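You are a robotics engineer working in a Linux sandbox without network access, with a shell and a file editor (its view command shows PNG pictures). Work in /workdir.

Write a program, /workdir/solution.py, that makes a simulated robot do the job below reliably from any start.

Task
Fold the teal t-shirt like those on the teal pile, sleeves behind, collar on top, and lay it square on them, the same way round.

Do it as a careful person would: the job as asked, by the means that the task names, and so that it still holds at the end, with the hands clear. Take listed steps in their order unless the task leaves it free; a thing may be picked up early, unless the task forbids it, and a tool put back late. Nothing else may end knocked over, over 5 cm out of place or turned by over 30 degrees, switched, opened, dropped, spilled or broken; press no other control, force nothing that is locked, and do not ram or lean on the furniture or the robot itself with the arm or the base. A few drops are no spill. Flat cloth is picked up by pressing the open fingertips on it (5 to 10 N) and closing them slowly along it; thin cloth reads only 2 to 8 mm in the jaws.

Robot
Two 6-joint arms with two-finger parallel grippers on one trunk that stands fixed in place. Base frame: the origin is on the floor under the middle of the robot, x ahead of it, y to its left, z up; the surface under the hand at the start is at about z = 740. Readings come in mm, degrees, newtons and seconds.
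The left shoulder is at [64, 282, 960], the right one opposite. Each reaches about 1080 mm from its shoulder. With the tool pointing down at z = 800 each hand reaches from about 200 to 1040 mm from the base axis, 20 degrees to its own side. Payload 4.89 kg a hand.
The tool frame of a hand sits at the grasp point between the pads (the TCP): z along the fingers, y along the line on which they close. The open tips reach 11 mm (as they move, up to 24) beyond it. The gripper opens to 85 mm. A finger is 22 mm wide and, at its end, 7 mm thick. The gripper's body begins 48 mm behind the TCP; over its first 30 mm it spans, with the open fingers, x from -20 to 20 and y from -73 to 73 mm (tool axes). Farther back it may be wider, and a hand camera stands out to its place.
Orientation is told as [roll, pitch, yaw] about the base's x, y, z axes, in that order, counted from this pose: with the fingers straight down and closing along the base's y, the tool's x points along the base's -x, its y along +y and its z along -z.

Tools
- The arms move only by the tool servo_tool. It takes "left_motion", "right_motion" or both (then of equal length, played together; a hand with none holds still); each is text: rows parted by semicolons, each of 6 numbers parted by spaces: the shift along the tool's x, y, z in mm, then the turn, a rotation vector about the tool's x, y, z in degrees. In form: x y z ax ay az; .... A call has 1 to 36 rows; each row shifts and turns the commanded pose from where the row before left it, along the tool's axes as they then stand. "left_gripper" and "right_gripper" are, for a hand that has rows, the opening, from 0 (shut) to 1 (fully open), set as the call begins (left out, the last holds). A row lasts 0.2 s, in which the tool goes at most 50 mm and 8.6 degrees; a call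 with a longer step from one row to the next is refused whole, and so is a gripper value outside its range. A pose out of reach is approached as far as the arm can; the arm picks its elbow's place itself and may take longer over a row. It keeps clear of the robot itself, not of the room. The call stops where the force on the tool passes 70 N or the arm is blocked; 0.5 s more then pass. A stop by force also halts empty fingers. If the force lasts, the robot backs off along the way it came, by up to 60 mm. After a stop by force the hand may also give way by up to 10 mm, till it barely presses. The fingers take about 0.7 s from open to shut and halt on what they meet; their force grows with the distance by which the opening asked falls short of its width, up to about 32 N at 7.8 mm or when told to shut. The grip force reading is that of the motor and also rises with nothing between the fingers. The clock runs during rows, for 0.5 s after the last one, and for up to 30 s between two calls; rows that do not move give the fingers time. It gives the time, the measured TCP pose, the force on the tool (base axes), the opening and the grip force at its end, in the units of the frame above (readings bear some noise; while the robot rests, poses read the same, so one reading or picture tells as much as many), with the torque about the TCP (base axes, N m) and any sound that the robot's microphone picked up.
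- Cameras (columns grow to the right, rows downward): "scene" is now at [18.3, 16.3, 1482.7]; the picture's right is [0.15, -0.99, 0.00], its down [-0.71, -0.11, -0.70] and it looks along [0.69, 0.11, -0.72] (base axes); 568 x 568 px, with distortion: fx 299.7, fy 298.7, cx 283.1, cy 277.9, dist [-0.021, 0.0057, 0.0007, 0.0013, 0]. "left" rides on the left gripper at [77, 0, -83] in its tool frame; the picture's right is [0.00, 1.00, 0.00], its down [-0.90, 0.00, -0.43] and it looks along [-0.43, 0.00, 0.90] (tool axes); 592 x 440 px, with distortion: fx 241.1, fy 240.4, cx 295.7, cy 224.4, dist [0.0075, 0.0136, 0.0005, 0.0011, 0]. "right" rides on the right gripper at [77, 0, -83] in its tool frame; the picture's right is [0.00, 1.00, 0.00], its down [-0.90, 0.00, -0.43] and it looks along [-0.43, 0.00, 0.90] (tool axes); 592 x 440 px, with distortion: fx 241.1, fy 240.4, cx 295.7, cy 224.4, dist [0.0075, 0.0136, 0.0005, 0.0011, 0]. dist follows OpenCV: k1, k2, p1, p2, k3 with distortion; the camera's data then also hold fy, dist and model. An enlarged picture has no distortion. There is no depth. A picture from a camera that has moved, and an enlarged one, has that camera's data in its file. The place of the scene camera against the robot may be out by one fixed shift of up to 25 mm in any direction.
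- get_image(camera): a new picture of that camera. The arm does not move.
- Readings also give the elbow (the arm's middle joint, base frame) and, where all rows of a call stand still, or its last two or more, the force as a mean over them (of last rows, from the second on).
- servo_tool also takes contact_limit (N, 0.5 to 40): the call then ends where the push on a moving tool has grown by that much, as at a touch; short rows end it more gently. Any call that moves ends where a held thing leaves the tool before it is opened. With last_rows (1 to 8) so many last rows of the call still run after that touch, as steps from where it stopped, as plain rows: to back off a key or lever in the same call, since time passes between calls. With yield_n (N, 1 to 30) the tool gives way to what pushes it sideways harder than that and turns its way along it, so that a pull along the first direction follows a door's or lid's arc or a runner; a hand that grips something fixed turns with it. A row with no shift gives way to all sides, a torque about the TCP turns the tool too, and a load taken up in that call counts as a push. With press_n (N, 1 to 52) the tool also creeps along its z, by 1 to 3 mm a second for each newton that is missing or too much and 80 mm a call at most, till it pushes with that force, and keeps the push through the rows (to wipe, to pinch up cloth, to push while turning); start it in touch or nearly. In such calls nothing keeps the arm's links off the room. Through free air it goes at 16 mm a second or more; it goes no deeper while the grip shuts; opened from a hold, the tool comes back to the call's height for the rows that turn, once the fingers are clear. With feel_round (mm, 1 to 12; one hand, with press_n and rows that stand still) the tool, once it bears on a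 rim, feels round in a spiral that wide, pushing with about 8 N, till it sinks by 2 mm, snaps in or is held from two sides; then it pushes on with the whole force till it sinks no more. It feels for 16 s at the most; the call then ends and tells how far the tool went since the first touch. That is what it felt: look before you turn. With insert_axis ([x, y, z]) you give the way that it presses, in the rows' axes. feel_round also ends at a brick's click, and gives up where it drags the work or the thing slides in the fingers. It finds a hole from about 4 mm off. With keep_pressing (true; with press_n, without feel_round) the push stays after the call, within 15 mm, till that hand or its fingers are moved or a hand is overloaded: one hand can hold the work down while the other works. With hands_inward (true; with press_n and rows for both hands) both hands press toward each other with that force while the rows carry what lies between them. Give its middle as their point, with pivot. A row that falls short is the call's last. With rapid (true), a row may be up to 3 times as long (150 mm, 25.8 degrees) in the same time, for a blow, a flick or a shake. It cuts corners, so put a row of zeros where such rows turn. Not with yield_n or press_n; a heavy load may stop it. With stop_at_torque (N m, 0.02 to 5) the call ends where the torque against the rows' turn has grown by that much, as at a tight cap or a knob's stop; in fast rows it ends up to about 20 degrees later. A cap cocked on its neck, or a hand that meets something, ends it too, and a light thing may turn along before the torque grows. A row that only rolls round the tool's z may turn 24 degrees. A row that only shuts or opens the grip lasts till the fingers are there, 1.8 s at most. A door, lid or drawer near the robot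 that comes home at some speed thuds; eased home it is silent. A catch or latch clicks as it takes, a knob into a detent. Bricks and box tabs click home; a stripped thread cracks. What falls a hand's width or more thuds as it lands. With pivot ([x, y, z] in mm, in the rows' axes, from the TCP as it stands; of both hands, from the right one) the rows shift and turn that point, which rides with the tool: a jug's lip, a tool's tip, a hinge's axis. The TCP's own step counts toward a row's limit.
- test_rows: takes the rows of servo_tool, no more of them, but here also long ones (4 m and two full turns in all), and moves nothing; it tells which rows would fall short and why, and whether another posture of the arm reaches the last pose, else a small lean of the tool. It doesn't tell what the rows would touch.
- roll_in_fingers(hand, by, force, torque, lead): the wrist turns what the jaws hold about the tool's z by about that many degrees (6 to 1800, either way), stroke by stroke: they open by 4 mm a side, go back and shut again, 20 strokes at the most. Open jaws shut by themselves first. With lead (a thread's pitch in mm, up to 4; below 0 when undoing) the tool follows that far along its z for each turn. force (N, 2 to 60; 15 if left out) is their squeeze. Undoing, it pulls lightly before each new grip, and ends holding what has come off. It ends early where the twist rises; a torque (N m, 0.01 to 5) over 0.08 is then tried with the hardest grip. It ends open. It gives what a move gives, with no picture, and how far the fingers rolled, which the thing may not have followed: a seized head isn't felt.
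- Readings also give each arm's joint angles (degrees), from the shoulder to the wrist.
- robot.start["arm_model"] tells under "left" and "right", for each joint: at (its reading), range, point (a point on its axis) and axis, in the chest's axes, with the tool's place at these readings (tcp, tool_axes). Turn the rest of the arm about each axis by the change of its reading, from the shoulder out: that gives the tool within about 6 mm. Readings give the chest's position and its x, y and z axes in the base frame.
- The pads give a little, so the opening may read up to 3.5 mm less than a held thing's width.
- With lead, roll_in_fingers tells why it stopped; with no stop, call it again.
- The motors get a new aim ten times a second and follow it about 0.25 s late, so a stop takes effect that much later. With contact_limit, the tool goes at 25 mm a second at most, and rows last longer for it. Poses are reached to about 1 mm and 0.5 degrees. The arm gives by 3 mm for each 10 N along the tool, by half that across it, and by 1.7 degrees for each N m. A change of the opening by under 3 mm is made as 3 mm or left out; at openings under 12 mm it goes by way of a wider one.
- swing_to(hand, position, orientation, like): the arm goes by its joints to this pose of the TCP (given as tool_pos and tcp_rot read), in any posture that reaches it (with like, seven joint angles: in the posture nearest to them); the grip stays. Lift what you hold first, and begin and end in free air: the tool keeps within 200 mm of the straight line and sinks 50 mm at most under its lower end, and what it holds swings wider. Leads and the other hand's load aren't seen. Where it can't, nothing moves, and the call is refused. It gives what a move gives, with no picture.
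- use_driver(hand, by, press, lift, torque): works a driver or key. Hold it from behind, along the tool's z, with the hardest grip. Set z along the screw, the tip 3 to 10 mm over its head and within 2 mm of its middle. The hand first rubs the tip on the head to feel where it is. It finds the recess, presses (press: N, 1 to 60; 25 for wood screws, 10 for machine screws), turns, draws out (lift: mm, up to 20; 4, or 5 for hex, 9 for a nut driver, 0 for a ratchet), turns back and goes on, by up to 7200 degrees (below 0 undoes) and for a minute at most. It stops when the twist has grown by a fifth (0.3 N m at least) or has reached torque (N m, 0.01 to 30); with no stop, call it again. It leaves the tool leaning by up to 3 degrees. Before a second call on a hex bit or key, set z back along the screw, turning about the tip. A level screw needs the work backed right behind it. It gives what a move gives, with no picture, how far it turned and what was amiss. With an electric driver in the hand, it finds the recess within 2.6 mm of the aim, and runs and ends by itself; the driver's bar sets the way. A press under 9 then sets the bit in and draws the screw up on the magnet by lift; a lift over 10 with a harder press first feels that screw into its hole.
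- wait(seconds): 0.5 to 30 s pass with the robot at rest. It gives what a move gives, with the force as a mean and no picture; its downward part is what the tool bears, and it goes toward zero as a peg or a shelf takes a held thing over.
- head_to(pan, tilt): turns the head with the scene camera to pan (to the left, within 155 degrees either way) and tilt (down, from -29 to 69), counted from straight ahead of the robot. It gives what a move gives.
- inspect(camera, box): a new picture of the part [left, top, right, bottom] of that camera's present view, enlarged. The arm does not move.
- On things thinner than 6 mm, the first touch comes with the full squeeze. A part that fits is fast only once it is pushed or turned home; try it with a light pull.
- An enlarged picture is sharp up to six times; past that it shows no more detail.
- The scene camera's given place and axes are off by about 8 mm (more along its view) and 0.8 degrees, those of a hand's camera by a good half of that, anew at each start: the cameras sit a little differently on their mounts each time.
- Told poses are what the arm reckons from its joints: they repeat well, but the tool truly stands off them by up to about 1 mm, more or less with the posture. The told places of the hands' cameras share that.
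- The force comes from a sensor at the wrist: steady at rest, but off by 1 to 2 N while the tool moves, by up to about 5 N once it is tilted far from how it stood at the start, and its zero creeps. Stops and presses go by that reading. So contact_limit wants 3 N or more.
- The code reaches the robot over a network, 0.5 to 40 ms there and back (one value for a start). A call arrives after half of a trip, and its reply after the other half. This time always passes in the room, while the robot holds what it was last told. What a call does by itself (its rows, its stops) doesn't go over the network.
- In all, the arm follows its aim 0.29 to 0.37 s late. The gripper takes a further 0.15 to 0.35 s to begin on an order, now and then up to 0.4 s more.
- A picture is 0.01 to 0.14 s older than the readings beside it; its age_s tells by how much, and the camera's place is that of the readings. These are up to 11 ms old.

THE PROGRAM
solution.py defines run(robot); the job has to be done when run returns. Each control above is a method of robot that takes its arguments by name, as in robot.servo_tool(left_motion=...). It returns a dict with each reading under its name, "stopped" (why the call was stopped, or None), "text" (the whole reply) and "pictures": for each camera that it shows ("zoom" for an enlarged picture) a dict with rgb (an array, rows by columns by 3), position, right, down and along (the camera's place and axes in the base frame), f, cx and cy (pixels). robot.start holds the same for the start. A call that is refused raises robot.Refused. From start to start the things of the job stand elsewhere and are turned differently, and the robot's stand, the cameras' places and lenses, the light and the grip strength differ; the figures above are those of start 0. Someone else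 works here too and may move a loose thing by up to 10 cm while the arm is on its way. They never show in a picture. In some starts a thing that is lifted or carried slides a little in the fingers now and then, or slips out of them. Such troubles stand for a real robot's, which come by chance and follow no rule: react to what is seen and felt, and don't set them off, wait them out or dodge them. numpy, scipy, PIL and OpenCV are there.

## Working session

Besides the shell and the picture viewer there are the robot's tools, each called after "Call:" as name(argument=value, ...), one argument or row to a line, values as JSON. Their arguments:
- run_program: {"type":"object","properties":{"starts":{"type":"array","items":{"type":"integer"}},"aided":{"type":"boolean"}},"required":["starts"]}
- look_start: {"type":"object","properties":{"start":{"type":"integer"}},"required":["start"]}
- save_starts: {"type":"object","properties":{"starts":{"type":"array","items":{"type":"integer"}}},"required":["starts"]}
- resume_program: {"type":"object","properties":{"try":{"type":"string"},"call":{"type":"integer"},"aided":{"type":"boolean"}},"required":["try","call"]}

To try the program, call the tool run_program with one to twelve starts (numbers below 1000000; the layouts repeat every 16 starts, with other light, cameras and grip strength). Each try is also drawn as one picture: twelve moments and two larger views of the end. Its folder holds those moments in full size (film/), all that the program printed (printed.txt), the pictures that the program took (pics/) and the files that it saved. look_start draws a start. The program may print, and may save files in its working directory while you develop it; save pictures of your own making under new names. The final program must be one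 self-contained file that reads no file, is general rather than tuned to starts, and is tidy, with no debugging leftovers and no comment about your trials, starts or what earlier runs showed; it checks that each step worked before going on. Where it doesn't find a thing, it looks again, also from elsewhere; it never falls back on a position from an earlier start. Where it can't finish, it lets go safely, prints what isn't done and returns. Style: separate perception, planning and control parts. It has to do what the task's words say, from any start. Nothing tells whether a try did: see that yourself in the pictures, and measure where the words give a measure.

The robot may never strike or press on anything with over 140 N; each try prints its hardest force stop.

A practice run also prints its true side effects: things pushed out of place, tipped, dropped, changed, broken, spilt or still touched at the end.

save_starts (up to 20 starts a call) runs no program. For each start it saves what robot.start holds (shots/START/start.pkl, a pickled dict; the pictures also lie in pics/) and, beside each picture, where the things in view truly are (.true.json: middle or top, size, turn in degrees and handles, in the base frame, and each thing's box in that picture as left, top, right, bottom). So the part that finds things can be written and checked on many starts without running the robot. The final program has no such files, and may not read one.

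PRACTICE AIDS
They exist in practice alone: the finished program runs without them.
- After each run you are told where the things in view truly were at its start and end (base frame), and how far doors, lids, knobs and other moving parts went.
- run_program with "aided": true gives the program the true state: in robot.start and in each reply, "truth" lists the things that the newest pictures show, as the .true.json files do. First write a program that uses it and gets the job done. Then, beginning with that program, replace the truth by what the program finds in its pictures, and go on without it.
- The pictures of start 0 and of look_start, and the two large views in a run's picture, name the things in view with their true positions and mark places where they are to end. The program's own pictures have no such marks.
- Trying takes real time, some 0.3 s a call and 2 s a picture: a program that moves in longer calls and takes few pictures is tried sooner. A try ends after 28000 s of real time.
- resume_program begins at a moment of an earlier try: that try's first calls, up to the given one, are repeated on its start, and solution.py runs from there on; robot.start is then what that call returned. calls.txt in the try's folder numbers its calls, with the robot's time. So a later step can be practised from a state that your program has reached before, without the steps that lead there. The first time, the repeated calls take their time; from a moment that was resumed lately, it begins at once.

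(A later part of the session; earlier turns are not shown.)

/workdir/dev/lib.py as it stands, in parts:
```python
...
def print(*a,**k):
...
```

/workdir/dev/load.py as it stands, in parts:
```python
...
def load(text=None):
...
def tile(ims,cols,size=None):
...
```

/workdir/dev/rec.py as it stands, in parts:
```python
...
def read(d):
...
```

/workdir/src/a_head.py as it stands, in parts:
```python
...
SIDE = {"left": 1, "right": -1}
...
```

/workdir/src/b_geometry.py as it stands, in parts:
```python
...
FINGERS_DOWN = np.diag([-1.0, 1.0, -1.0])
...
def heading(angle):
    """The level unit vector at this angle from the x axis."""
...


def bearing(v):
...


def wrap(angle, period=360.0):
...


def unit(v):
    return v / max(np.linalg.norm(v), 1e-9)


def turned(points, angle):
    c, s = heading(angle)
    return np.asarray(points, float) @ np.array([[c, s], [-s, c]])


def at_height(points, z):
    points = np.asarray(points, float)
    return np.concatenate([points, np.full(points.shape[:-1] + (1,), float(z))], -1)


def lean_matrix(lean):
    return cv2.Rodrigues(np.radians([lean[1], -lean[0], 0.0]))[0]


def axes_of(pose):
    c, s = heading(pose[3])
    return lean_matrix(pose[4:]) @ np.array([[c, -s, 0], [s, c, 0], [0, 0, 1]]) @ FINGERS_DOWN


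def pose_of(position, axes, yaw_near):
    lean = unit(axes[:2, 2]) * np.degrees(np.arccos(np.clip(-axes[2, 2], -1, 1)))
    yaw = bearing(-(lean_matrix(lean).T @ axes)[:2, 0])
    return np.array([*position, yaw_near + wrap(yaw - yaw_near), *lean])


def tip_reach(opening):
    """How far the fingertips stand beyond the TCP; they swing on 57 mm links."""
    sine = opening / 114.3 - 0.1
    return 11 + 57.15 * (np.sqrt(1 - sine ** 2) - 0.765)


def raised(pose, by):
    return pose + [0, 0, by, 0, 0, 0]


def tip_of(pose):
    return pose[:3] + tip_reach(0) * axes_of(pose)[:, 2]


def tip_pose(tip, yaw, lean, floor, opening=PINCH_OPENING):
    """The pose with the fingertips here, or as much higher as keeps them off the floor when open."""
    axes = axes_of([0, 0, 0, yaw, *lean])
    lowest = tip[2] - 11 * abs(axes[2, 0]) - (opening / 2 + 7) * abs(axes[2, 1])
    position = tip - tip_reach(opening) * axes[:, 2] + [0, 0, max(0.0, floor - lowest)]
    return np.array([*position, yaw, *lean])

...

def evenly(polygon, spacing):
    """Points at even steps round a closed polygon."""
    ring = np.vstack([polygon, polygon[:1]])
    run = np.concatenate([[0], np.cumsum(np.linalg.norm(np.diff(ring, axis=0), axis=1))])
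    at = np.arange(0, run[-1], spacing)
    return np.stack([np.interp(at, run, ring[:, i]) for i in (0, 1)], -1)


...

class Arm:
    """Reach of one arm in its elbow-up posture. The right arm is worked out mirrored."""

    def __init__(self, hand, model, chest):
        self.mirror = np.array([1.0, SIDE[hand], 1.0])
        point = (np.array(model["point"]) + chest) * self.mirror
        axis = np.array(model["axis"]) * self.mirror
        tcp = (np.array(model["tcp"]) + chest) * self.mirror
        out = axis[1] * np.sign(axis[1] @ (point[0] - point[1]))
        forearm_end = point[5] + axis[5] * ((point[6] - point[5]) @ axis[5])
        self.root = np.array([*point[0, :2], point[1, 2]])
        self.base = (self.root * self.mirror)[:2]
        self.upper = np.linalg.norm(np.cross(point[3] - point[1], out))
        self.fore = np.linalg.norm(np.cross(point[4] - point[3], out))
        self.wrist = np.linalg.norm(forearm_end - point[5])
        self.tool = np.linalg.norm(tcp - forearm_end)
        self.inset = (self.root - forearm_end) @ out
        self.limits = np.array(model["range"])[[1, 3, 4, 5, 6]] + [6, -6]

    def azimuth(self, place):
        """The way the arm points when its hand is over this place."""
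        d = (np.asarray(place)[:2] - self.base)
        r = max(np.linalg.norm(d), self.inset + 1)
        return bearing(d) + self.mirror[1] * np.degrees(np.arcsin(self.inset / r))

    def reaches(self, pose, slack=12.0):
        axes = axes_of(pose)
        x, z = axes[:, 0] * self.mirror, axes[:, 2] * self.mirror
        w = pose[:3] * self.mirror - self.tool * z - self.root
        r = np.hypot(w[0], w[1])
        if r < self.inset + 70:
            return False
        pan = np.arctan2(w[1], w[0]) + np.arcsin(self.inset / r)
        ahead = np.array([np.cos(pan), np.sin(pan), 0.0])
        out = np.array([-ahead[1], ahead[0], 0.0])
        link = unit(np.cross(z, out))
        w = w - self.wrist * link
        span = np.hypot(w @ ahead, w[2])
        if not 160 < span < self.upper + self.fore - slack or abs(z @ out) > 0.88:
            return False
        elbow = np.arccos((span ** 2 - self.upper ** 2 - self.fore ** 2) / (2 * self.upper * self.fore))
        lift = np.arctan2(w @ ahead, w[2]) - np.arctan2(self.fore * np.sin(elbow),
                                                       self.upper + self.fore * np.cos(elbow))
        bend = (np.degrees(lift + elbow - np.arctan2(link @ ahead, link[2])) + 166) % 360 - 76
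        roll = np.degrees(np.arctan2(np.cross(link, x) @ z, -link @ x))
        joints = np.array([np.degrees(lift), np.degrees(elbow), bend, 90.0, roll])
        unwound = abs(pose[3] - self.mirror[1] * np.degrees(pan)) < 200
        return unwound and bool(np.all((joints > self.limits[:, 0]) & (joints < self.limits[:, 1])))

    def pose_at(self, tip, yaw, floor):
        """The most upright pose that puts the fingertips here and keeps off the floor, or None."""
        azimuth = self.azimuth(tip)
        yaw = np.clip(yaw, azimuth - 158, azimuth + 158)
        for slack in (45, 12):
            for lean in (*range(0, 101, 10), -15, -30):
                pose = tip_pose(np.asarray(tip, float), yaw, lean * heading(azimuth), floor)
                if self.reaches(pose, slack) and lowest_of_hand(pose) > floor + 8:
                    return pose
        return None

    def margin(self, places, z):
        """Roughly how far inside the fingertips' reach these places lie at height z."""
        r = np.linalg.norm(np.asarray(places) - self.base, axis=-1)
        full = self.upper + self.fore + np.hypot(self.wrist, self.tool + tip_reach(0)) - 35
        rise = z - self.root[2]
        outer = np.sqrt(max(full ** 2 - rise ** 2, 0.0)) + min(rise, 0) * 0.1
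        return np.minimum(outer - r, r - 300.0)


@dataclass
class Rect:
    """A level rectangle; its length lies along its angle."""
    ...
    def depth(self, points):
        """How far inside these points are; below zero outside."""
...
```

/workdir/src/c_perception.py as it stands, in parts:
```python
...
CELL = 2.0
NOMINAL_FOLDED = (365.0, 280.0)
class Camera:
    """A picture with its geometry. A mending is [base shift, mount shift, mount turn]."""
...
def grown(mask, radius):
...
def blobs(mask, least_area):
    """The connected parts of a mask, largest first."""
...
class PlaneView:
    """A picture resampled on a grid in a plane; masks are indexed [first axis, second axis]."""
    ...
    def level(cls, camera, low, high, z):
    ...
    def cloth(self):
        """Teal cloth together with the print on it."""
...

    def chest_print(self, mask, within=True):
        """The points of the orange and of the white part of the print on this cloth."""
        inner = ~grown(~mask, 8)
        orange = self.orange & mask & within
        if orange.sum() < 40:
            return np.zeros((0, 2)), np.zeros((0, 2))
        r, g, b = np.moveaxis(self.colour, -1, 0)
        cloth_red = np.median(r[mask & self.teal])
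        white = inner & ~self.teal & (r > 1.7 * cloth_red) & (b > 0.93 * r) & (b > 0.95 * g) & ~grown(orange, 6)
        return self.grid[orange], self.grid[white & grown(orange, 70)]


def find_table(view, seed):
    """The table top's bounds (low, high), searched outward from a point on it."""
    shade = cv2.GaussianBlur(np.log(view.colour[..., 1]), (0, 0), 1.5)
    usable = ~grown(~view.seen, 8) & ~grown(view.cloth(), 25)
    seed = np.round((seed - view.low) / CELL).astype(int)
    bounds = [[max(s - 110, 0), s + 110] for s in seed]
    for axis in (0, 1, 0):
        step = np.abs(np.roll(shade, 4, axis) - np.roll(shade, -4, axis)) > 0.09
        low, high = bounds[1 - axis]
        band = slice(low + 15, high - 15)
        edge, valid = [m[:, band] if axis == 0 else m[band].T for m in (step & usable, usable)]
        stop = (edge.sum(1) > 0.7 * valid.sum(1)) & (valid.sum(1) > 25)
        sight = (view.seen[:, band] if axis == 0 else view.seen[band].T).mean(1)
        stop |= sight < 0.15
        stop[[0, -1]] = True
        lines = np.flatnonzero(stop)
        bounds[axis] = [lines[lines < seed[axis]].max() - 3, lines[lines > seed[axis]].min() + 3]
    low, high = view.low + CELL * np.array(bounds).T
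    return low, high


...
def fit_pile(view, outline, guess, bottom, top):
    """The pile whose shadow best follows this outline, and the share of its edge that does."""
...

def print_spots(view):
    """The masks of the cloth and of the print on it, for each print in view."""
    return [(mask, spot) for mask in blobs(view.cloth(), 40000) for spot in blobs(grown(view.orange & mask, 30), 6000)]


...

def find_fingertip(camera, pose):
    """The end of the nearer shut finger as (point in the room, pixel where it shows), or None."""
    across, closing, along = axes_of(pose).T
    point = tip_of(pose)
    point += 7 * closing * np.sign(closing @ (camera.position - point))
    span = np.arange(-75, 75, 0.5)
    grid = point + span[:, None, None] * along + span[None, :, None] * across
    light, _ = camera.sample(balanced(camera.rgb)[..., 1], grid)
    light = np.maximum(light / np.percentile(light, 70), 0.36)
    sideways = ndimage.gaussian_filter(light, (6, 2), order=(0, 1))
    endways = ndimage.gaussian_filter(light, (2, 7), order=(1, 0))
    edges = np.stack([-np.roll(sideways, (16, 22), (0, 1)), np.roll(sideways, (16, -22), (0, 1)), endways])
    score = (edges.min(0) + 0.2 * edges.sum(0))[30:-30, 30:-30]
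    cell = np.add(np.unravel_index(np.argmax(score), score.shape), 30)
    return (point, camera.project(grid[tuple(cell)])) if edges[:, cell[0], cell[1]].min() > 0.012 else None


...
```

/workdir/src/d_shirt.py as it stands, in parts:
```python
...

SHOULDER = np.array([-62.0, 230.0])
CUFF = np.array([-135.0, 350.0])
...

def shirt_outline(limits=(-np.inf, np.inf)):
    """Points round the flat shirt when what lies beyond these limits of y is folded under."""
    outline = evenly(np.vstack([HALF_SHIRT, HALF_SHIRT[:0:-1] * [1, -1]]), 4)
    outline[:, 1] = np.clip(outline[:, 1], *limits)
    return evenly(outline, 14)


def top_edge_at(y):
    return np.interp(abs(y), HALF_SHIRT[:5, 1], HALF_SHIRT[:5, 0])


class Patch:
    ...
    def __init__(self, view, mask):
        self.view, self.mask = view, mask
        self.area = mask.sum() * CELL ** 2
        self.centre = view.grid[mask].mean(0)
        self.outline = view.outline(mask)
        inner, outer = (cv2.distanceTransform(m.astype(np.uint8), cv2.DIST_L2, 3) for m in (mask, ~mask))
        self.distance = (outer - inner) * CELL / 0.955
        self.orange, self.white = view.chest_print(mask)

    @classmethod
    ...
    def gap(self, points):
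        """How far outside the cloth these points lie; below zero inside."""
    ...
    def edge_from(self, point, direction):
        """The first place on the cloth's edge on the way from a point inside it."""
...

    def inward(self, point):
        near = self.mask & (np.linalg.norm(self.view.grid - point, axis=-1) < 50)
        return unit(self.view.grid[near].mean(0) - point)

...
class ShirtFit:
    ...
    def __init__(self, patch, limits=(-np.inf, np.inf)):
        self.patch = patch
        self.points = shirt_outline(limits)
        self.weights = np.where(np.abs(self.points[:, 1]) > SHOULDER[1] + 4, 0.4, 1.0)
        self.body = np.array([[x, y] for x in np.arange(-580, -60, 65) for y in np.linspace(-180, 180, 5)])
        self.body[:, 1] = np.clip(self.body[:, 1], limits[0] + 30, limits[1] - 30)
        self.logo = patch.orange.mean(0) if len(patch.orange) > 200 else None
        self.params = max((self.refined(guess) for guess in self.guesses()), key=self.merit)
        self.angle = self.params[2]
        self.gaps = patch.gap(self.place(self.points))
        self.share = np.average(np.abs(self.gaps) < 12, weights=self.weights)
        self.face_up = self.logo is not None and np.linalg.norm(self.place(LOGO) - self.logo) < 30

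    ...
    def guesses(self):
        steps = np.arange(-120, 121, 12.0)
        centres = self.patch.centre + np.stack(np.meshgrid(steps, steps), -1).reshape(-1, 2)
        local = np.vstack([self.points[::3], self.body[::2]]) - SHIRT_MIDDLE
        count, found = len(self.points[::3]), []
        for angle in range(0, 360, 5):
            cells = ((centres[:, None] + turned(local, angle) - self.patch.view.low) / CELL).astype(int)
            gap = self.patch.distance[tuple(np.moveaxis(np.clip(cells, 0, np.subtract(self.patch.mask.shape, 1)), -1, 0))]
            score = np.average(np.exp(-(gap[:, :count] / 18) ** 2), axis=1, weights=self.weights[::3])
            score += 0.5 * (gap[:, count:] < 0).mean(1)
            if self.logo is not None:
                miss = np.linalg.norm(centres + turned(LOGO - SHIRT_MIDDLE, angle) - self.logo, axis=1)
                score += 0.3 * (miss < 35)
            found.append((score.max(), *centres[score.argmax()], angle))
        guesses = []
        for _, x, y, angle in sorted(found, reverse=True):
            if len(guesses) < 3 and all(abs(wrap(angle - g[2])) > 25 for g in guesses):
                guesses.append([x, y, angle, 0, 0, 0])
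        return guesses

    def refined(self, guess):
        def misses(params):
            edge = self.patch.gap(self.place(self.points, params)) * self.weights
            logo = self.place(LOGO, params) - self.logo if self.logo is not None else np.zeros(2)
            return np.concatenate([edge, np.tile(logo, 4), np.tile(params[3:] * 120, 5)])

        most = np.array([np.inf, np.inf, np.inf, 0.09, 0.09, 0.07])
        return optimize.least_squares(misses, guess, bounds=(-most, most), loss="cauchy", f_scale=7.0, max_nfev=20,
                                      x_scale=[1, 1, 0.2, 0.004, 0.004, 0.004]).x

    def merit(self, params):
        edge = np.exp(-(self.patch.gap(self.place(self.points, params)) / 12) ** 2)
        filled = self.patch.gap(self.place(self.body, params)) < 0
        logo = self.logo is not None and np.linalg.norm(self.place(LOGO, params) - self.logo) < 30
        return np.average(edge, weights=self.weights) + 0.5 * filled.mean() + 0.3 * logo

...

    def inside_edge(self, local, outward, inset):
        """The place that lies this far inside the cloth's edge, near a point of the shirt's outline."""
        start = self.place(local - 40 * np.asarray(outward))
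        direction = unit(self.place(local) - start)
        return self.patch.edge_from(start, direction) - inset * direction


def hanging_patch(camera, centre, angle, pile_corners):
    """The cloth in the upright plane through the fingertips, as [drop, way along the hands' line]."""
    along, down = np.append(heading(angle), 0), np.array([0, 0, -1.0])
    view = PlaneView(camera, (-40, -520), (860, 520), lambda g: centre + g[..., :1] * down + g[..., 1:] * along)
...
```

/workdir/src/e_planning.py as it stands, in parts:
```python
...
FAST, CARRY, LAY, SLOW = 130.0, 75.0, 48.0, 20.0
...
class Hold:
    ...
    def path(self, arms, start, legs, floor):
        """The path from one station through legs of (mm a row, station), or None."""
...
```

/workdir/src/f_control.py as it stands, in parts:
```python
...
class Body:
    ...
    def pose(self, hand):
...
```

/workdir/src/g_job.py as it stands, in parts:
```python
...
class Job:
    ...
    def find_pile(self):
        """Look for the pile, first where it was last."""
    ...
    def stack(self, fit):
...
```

View /tmp/o.png

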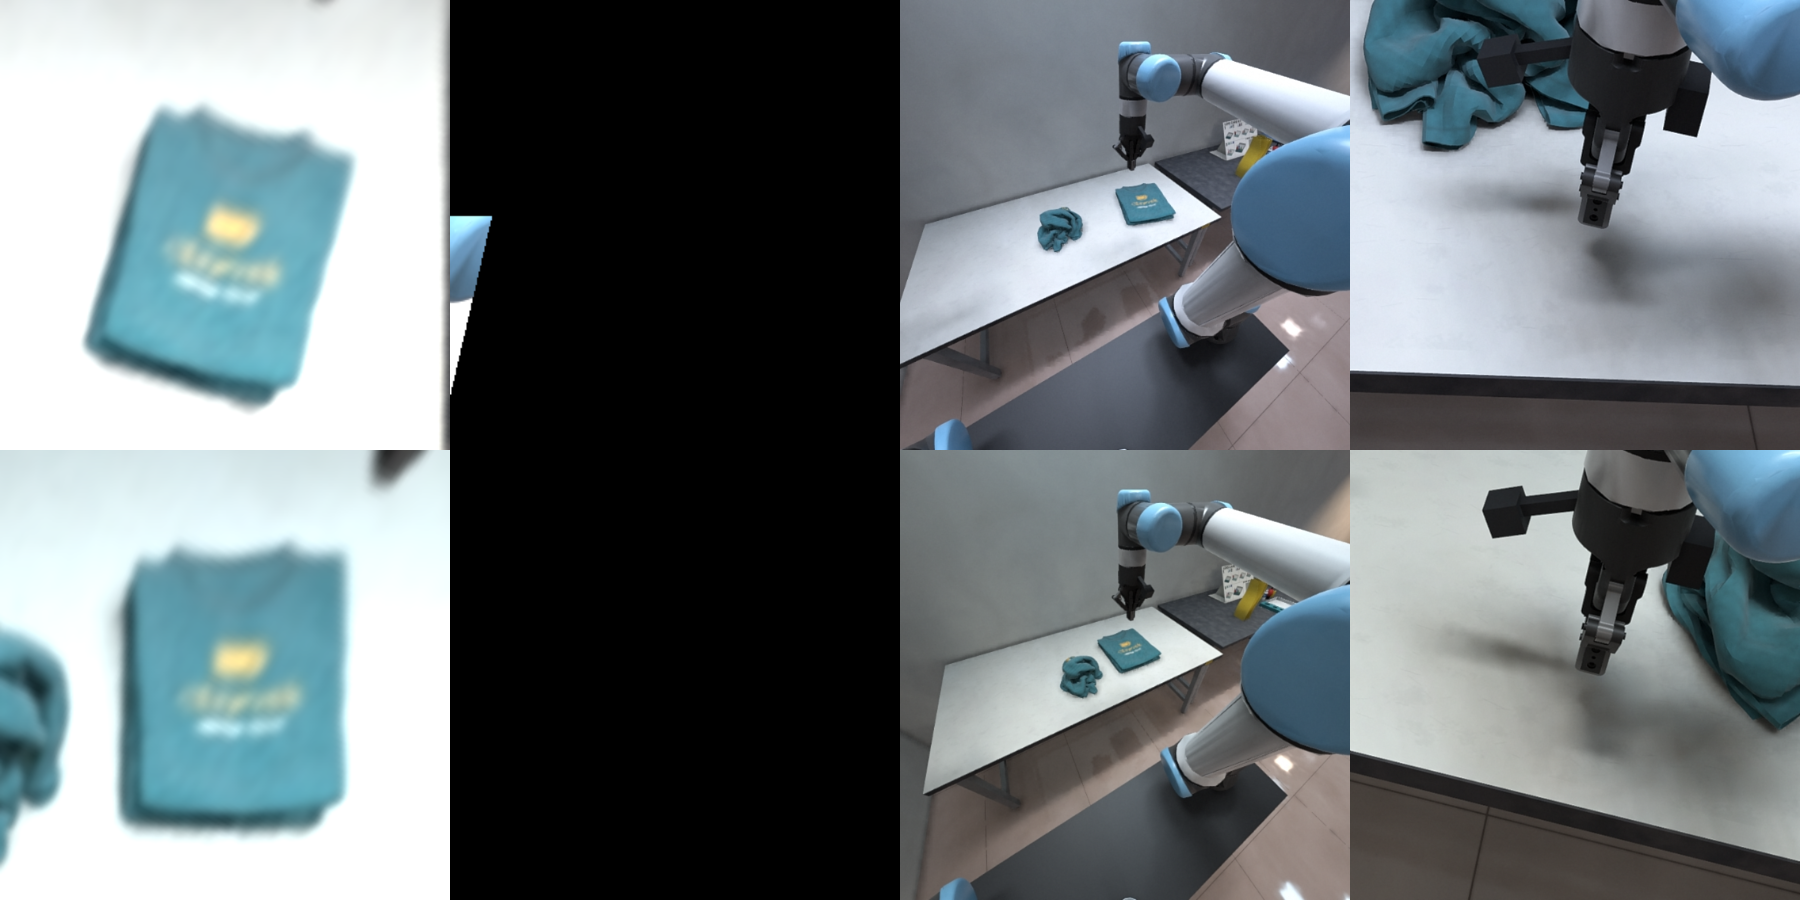

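```bash
cd /workdir; python3 - <<'E'
s=open('src/b_geometry.py').read()
a=s.index('def unit(v):'); b=s.index('def turned(')
s=s[:a]+'''def norm(v):
    return np.linalg.norm(v, axis=-1)


def unit(v):
    return v / np.maximum(norm(v), 1e-9)[..., None]


def dot(a, b):
    return (a * b).sum(-1)


def joined(*parts):
    """Vectors made of these parts, one for each entry of the parts."""
    return np.stack(np.broadcast_arrays(*parts), -1).astype(float)


'''+s[b:]
a=s.index('def at_height('); b=s.index('def evenly(')
s=s[:a]+'''def at_height(points, z):
    return joined(*np.moveaxis(np.asarray(points), -1, 0), z)


def axes_of(poses):
    """The tool's axes, as the columns of a matrix."""
    flat = np.reshape(poses, (-1, 6))
    lean = Rotation.from_rotvec(joined(flat[:, 5], -flat[:, 4], 0), degrees=True)
    yaw = Rotation.from_rotvec(joined(0, 0, flat[:, 3]), degrees=True)
    return ((lean * yaw).as_matrix() @ FINGERS_DOWN).reshape(*np.shape(poses)[:-1], 3, 3)


def pose_of(position, axes, yaw_near):
    lean = unit(axes[:2, 2]) * np.degrees(np.arccos(np.clip(-axes[2, 2], -1, 1)))
    yaw = bearing(-(FINGERS_DOWN @ axes_of([0, 0, 0, 0, *lean]).T @ axes)[:2, 0])
    return np.array([*position, yaw_near + wrap(yaw - yaw_near), *lean])


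def tip_reach(opening):
    """How far the fingertips stand beyond the TCP; they swing on 57 mm links."""
    sine = opening / 114.3 - 0.1
    return 11 + 57.15 * (np.sqrt(1 - sine ** 2) - 0.765)


def raised(poses, by):
    return poses + [0, 0, by, 0, 0, 0]


def tip_of(poses):
    return poses[..., :3] + tip_reach(0) * axes_of(poses)[..., 2]


def tip_pose(tip, yaw, lean, floor, opening=0.0):
    """The pose with the fingertips here, or as much higher as keeps them off the floor."""
    poses = joined(*np.moveaxis(tip, -1, 0), yaw, *np.moveaxis(lean, -1, 0))
    axes = axes_of(poses)
    lowest = poses[..., 2] - 11 * np.abs(axes[..., 2, 0]) - (opening / 2 + 7) * np.abs(axes[..., 2, 1])
    poses[..., :3] -= tip_reach(opening) * axes[..., 2]
    poses[..., 2] += np.maximum(floor - lowest, 0.0)
    return poses


'''+s[b:]
a=s.index('class Arm:'); b=s.index('@dataclass')
s=s[:a]+'''class Arm:
    """Reach and bulk of one arm in its elbow-up posture. The right arm is worked out mirrored."""

    HAND_BALLS = np.array([[0, 0, -170], [0, 0, -100], [0, 35, -42], [0, -35, -42], [77, 0, -83]])
    RADII = np.array([72] * 5 + [62, 55, 52, 52] + [50, 50] + [48, 55, 35, 35, 30])

    def __init__(self, hand, model, chest):
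        self.mirror = np.array([1.0, SIDE[hand], 1.0])
        point = (np.array(model["point"]) + chest) * self.mirror
        axis = np.array(model["axis"]) * self.mirror
        tcp = (np.array(model["tcp"]) + chest) * self.mirror
        out = axis[1] * np.sign(axis[1] @ (point[0] - point[1]))
        flange = point[5] + axis[5] * ((point[6] - point[5]) @ axis[5])
        self.root = np.array([*point[0, :2], point[1, 2]])
        self.base = (self.root * self.mirror)[:2]
        self.upper = norm(np.cross(point[3] - point[1], out))
        self.fore = norm(np.cross(point[4] - point[3], out))
        self.wrist = norm(flange - point[5])
        self.tool = norm(tcp - flange)
        self.inset = (self.root - flange) @ out
        self.limits = np.array(model["range"])[[1, 3, 4, 6]] + [4, -4]

    def azimuth(self, places):
        """The way the arm points when its hand is over these places."""
        d = np.asarray(places)[..., :2] - self.base
        return bearing(d) + self.mirror[1] * np.degrees(np.arcsin(self.inset / np.maximum(norm(d), self.inset)))

    def posture(self, poses):
        """How far inside its reach the arm is at these poses, and the centres of balls that cover it."""
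        axes = axes_of(poses) * self.mirror[:, None]
        x, z, tcp, up = axes[..., 0], axes[..., 2], poses[..., :3] * self.mirror, np.array([0, 0, 1.0])
        flange = tcp - self.tool * z
        pan = self.mirror[1] * self.azimuth(flange * self.mirror)
        ahead, out = at_height(heading(pan), 0), at_height(heading(pan + 90), 0)
        link = unit(np.cross(z, out))
        wrist = flange - self.wrist * link - self.root
        span = np.hypot(dot(wrist, ahead), wrist[..., 2])
        elbow = np.arccos(np.clip((span ** 2 - self.upper ** 2 - self.fore ** 2) / (2 * self.upper * self.fore), -1, 1))
        lift = (np.arctan2(dot(wrist, ahead), wrist[..., 2])
                - np.arctan2(self.fore * np.sin(elbow), self.upper + self.fore * np.cos(elbow)))
        bend = (np.degrees(lift + elbow - np.arctan2(dot(link, ahead), link[..., 2])) + 166) % 360 - 76
        roll = np.degrees(np.arctan2(dot(np.cross(link, x), z), -dot(link, x)))
        joints = joined(np.degrees(lift), np.degrees(elbow), bend, roll)
        margin = np.min([self.upper + self.fore - 8 - span, span - 160,
                         norm((flange - self.root)[..., :2]) - self.inset - 70,
                         500 * (0.88 - np.abs(dot(z, out))), 5 * (200 - np.abs(poses[..., 3] - self.mirror[1] * pan)),
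                         5 * np.minimum(joints - self.limits[:, 0], self.limits[:, 1] - joints).min(-1)], axis=0)
        upper = self.upper * (np.sin(lift)[..., None] * ahead + np.cos(lift)[..., None] * up)
        fore = wrist + self.inset * out - upper
        balls = [self.root + share * upper - self.inset * out for share in np.linspace(0, 1, 5)]
        balls += [self.root + upper + share * fore for share in np.linspace(0, 1, 4)]
        balls += [self.root + wrist, flange] + [tcp + axes @ ball for ball in self.HAND_BALLS]
        return margin, np.stack(balls, -2) * self.mirror

    def pose_at(self, tips, yaw, floor):
        """The poses that put the shut fingertips here, leaned outward as far as the reach calls for."""
        azimuth = self.azimuth(tips)
        ahead, rise = dot(tips[..., :2] - self.base, heading(azimuth)), tips[..., 2] - self.root[2]
        down = self.tool + tip_reach(0)
        hand, arm, distance = np.hypot(self.wrist, down), self.upper + self.fore - 45, np.hypot(ahead, rise)
        spread = np.arccos(np.clip((distance ** 2 + hand ** 2 - arm ** 2) / (2 * distance * hand), -1, 1))
        lean = np.degrees(np.arctan2(ahead, -rise) - np.arctan2(self.wrist, down) - np.maximum(spread, 0.3))
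        lean = np.clip(lean, 0, np.maximum(30 + 0.4 * (tips[..., 2] - floor), 30))
        return tip_pose(tips, np.clip(yaw, azimuth - 155, azimuth + 155), lean[..., None] * heading(azimuth), floor)


'''+s[b:]
open('src/b_geometry.py','w').write(s)

s=open('src/d_shirt.py').read()
a=s.index('SHOULDER = '); b=s.index('def shirt_outline(')
s=s[:a]+'''SHOULDER = np.array([-60.0, 207.0])
CUFF = np.array([-178.0, 358.0])
HEM_CORNER = np.array([-677.0, 235.0])
LOGO = np.array([-163.0, 0.0])
HALF_SHIRT = np.array([[-21, 0], [-17, 50], [0, 75], [-14, 93], SHOULDER, CUFF, [-295, 278], [-276, 235], HEM_CORNER])
SHIRT_MIDDLE = np.array([-330.0, 0.0])


'''+s[b:]
s=s.replace('def shirt_outline(limits=(-np.inf, np.inf)):','def shirt_outline(limits=(-np.inf, np.inf), spacing=14):').replace('return evenly(outline, 14)','return evenly(outline, spacing)')
s=s.replace('HALF_SHIRT[:5, 1], HALF_SHIRT[:5, 0]','HALF_SHIRT[:6, 1], HALF_SHIRT[:6, 0]')
s=s.replace('''        self.points = shirt_outline(limits)
        self.weights = np.where(np.abs(self.points[:, 1]) > SHOULDER[1] + 4, 0.4, 1.0)
        self.body = np.array([[x, y] for x in np.arange(-580, -60, 65) for y in np.linspace(-180, 180, 5)])
''','''        self.points, self.fine = shirt_outline(limits), shirt_outline(limits, 4)
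        self.weights = np.where(np.abs(self.points[:, 1]) > HEM_CORNER[1] + 4, 0.4, 1.0)
        self.body = np.array([[x, y] for x in np.arange(-640, -80, 68) for y in np.linspace(-180, 180, 5)])
''')
s=s.replace("self.logo = patch.orange.mean(0) if len(patch.orange) > 200 else None","self.logo = patch.logo")
s=s.replace("np.linalg.norm(self.place(LOGO) - self.logo) < 30","norm(self.place(LOGO) - self.logo) < 45")
s=s.replace("np.linalg.norm(self.place(LOGO, params) - self.logo) < 30","norm(self.place(LOGO, params) - self.logo) < 45").replace("(miss < 35)","(miss < 45)").replace("np.tile(logo, 4)","np.tile(logo, 2)")
s=s.replace("0.09, 0.09, 0.07]","0.06, 0.09, 0.07]")
s=s.replace("        self.orange, self.white = view.chest_print(mask)\n","        self.logo = view.logo(mask)\n")
a=s.index('    def inside_edge('); b=s.index('def hanging_patch(')
s=s[:a]+'''    def covers(self, local):
        return self.patch.gap(self.place([local]))[0] < 0

    def landmark(self, local, radius):
        """The shirt's frame, fitted anew to the cloth's edge round one point of its outline alone."""
        points = self.fine[norm(self.fine - local) < radius] - local
        rough = np.array([*self.place(local), self.angle])

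        def misses(shift):
            edge = self.patch.gap(rough[:2] + shift[:2] + turned(points, rough[2] + shift[2]))
            return np.concatenate([edge, shift * [0.1, 0.1, 0.5]])

        tries = [optimize.least_squares(misses, [*(side * heading(self.angle + 90)), 0.0], loss="soft_l1", f_scale=4.0,
                                        max_nfev=15) for side in (-24, 0, 24)]
        x, y, angle = rough + min(tries, key=lambda found: found.cost).x
        return Rect([x, y] - turned(local, angle), angle, 0, 0)


'''+s[b:]
s=s.replace('''    def inward(self, point):''','''    def inside_edge(self, point, angle, inset):
        """The place that lies this far inside the cloth's edge, on the line through a point near that edge."""
        return self.edge_from(point - 45 * heading(angle), heading(angle)) - inset * heading(angle)

    def inward(self, point):''')
open('src/d_shirt.py','w').write(s)

s=open('src/c_perception.py').read()
a=s.index('    def chest_print('); b=s.index('def find_table(')
s=s[:a]+'''    def logo(self, mask):
        """The middle of the largest orange spot on this cloth, or None."""
        r, _, b = np.moveaxis(self.colour, -1, 0)
        warmth = (r - b) / (r + b)
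        warmth = np.maximum(warmth - np.median(warmth[mask]), 0) * ~grown(~mask, 6)
        warmth = cv2.GaussianBlur(warmth.astype(np.float32), (0, 0), 9 / CELL)
        if warmth.max() < 0.25:
            return None
        peak = self.grid[np.unravel_index(warmth.argmax(), warmth.shape)]
        return self.grid[(warmth > 0.65 * warmth.max()) & (norm(self.grid - peak) < 45)].mean(0)

    def way_to_collar(self, mask, logo):
        """The angle that points from the lettering to the logo above it."""
        red = self.colour[..., 0] / self.colour[..., 1]
        distance = norm(self.grid - logo)
        near = ~grown(~mask, 12) & (distance > 42) & (distance < 112)
        ink = np.maximum(red[near] - np.median(red[mask]) - 0.08, 0) + 1e-9
        return bearing(logo - np.average(self.grid[near], 0, ink))


'''+s[b:]
a=s.index('def print_spots('); b=s.index('def find_fingertip(')
s=s[:a]+'''def find_pile(view, place, bottom, top):
    """The folded shirt near a place in a view of the plane at its top: its rectangle and its fit, or None.

    The rectangle's angle points to the collar.
    """
    for mask in blobs(view.cloth(), 40000):
        near = mask & (norm(view.grid - place) < 200)
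        logo = view.logo(near) if near.sum() > 5000 else None
        if logo is not None:
            angle = view.way_to_collar(mask, logo)
            guess = Rect(logo - 6 * heading(angle), angle, *NOMINAL_FOLDED)
            outline = view.outline(mask)[::3]
            outline = outline[guess.depth(outline) > -90]
            if len(outline) > 30:
                return fit_pile(view, outline, guess, bottom, top)
    return None


def likely_piles(view):
    """Places worth a closer look: the middle of each piece of cloth, and the prints on it."""
    places = []
    for mask in blobs(view.cloth(), 40000):
        spots = blobs(grown(view.orange & mask, 30), 2500)
        for part in [*spots[:2], mask]:
            place = view.grid[part].mean(0)
            places += [place] if all(norm(place - other) > 90 for other in places) else []
    return places


'''+s[b:]
open('src/c_perception.py','w').write(s)
E
cat > /tmp/p.py <<'E'
import sys,time,glob; sys.path.insert(0,'dev')
import rec,load,pickle,numpy as np,cv2,json,mock
S=load.load(); np.set_printoptions(precision=0,suppress=True); ims=[]
for d in sorted(glob.glob('runs/008_start*')):
    R=rec.read(d); no=int(d[-2:]); W=[r['pictures']['scene'] for n,k,r in R if n=='get_image']
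    v=S.PlaneView.level(S.Camera(W[0]),S.ROOM_LOW,S.ROOM_HIGH,780); out=[]
    for p in S.likely_piles(v):
        f=S.find_pile(v,p,742,780); out.append(f and (f[0].centre,round(f[0].angle),round(f[1],2)))
    k=[k for n,k,r in R if n=='note:seen']
    print(no,out,k and (k[0]['bench']['low'],k[0]['bench']['high'],k[0]['bench']['pile']['centre'],round(k[0]['bench']['pile']['angle'])),mock.LAY[no%16][:2])
    # posture check against readings
    st=R[0][2]; arms={h:S.Arm(h,st['arm_model'][h],np.array(st['chest position'])) for h in S.HANDS}; err=[]; ev=[]; ok=[]
    class B(S.Body):
        def __init__(s): s.arms=arms
    b=B()
    for n,k,r in R:
        if n=='servo_tool' and 'refused' not in r:
            b.readings=r; P={h:arms[h].posture(b.pose(h)) for h in S.HANDS}
            err+=[S.norm(P[h][1][5]-r[h+'_elbow']) for h in S.HANDS]
            c=(S.norm(P['left'][1][:,None]-P['right'][1])-S.Arm.RADII-S.Arm.RADII[:,None]).min()
            (ev if 'meet the other' in r['text'] and not r['stopped'] else ok).append(c)
    print('     elbow err %.0f'%max(err),'meet at',np.unique(np.round(ev,-1)),'ok min',np.sort(ok)[:3])
E
python3 /tmp/p.py | sed 's/array//g' | cut -c1-220
```

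```text
Traceback (most recent call last):
  File "/tmp/p.py", line 5, in <module>
    R=rec.read(d); no=int(d[-2:]); W=[r['pictures']['scene'] for n,k,r in R if n=='get_image']
                                      ~~~~~~~~~~~~~^^^^^^^^^
KeyError: 'scene'
```

```bash
cd /workdir; ls; wc -l src/* dev/*
```

```text
dev
pics
runs
shots
solution.py
src
start0
     23 src/a_head.py
    193 src/b_geometry.py
    271 src/c_perception.py
    157 src/d_shirt.py
    437 src/e_planning.py
    147 src/f_control.py
    282 src/g_job.py
      0 dev/__pycache__
      5 dev/build.py
     53 dev/exp_survey.py
     14 dev/geo.py
    113 dev/lib.py
     18 dev/load.py
    160 dev/mock.py
      4 dev/mocksol.py
     38 dev/rec.py
     11 dev/sheet.py
     52 dev/trail.py
     20 dev/trymock.py
     32 dev/view.py
   2030 total
```

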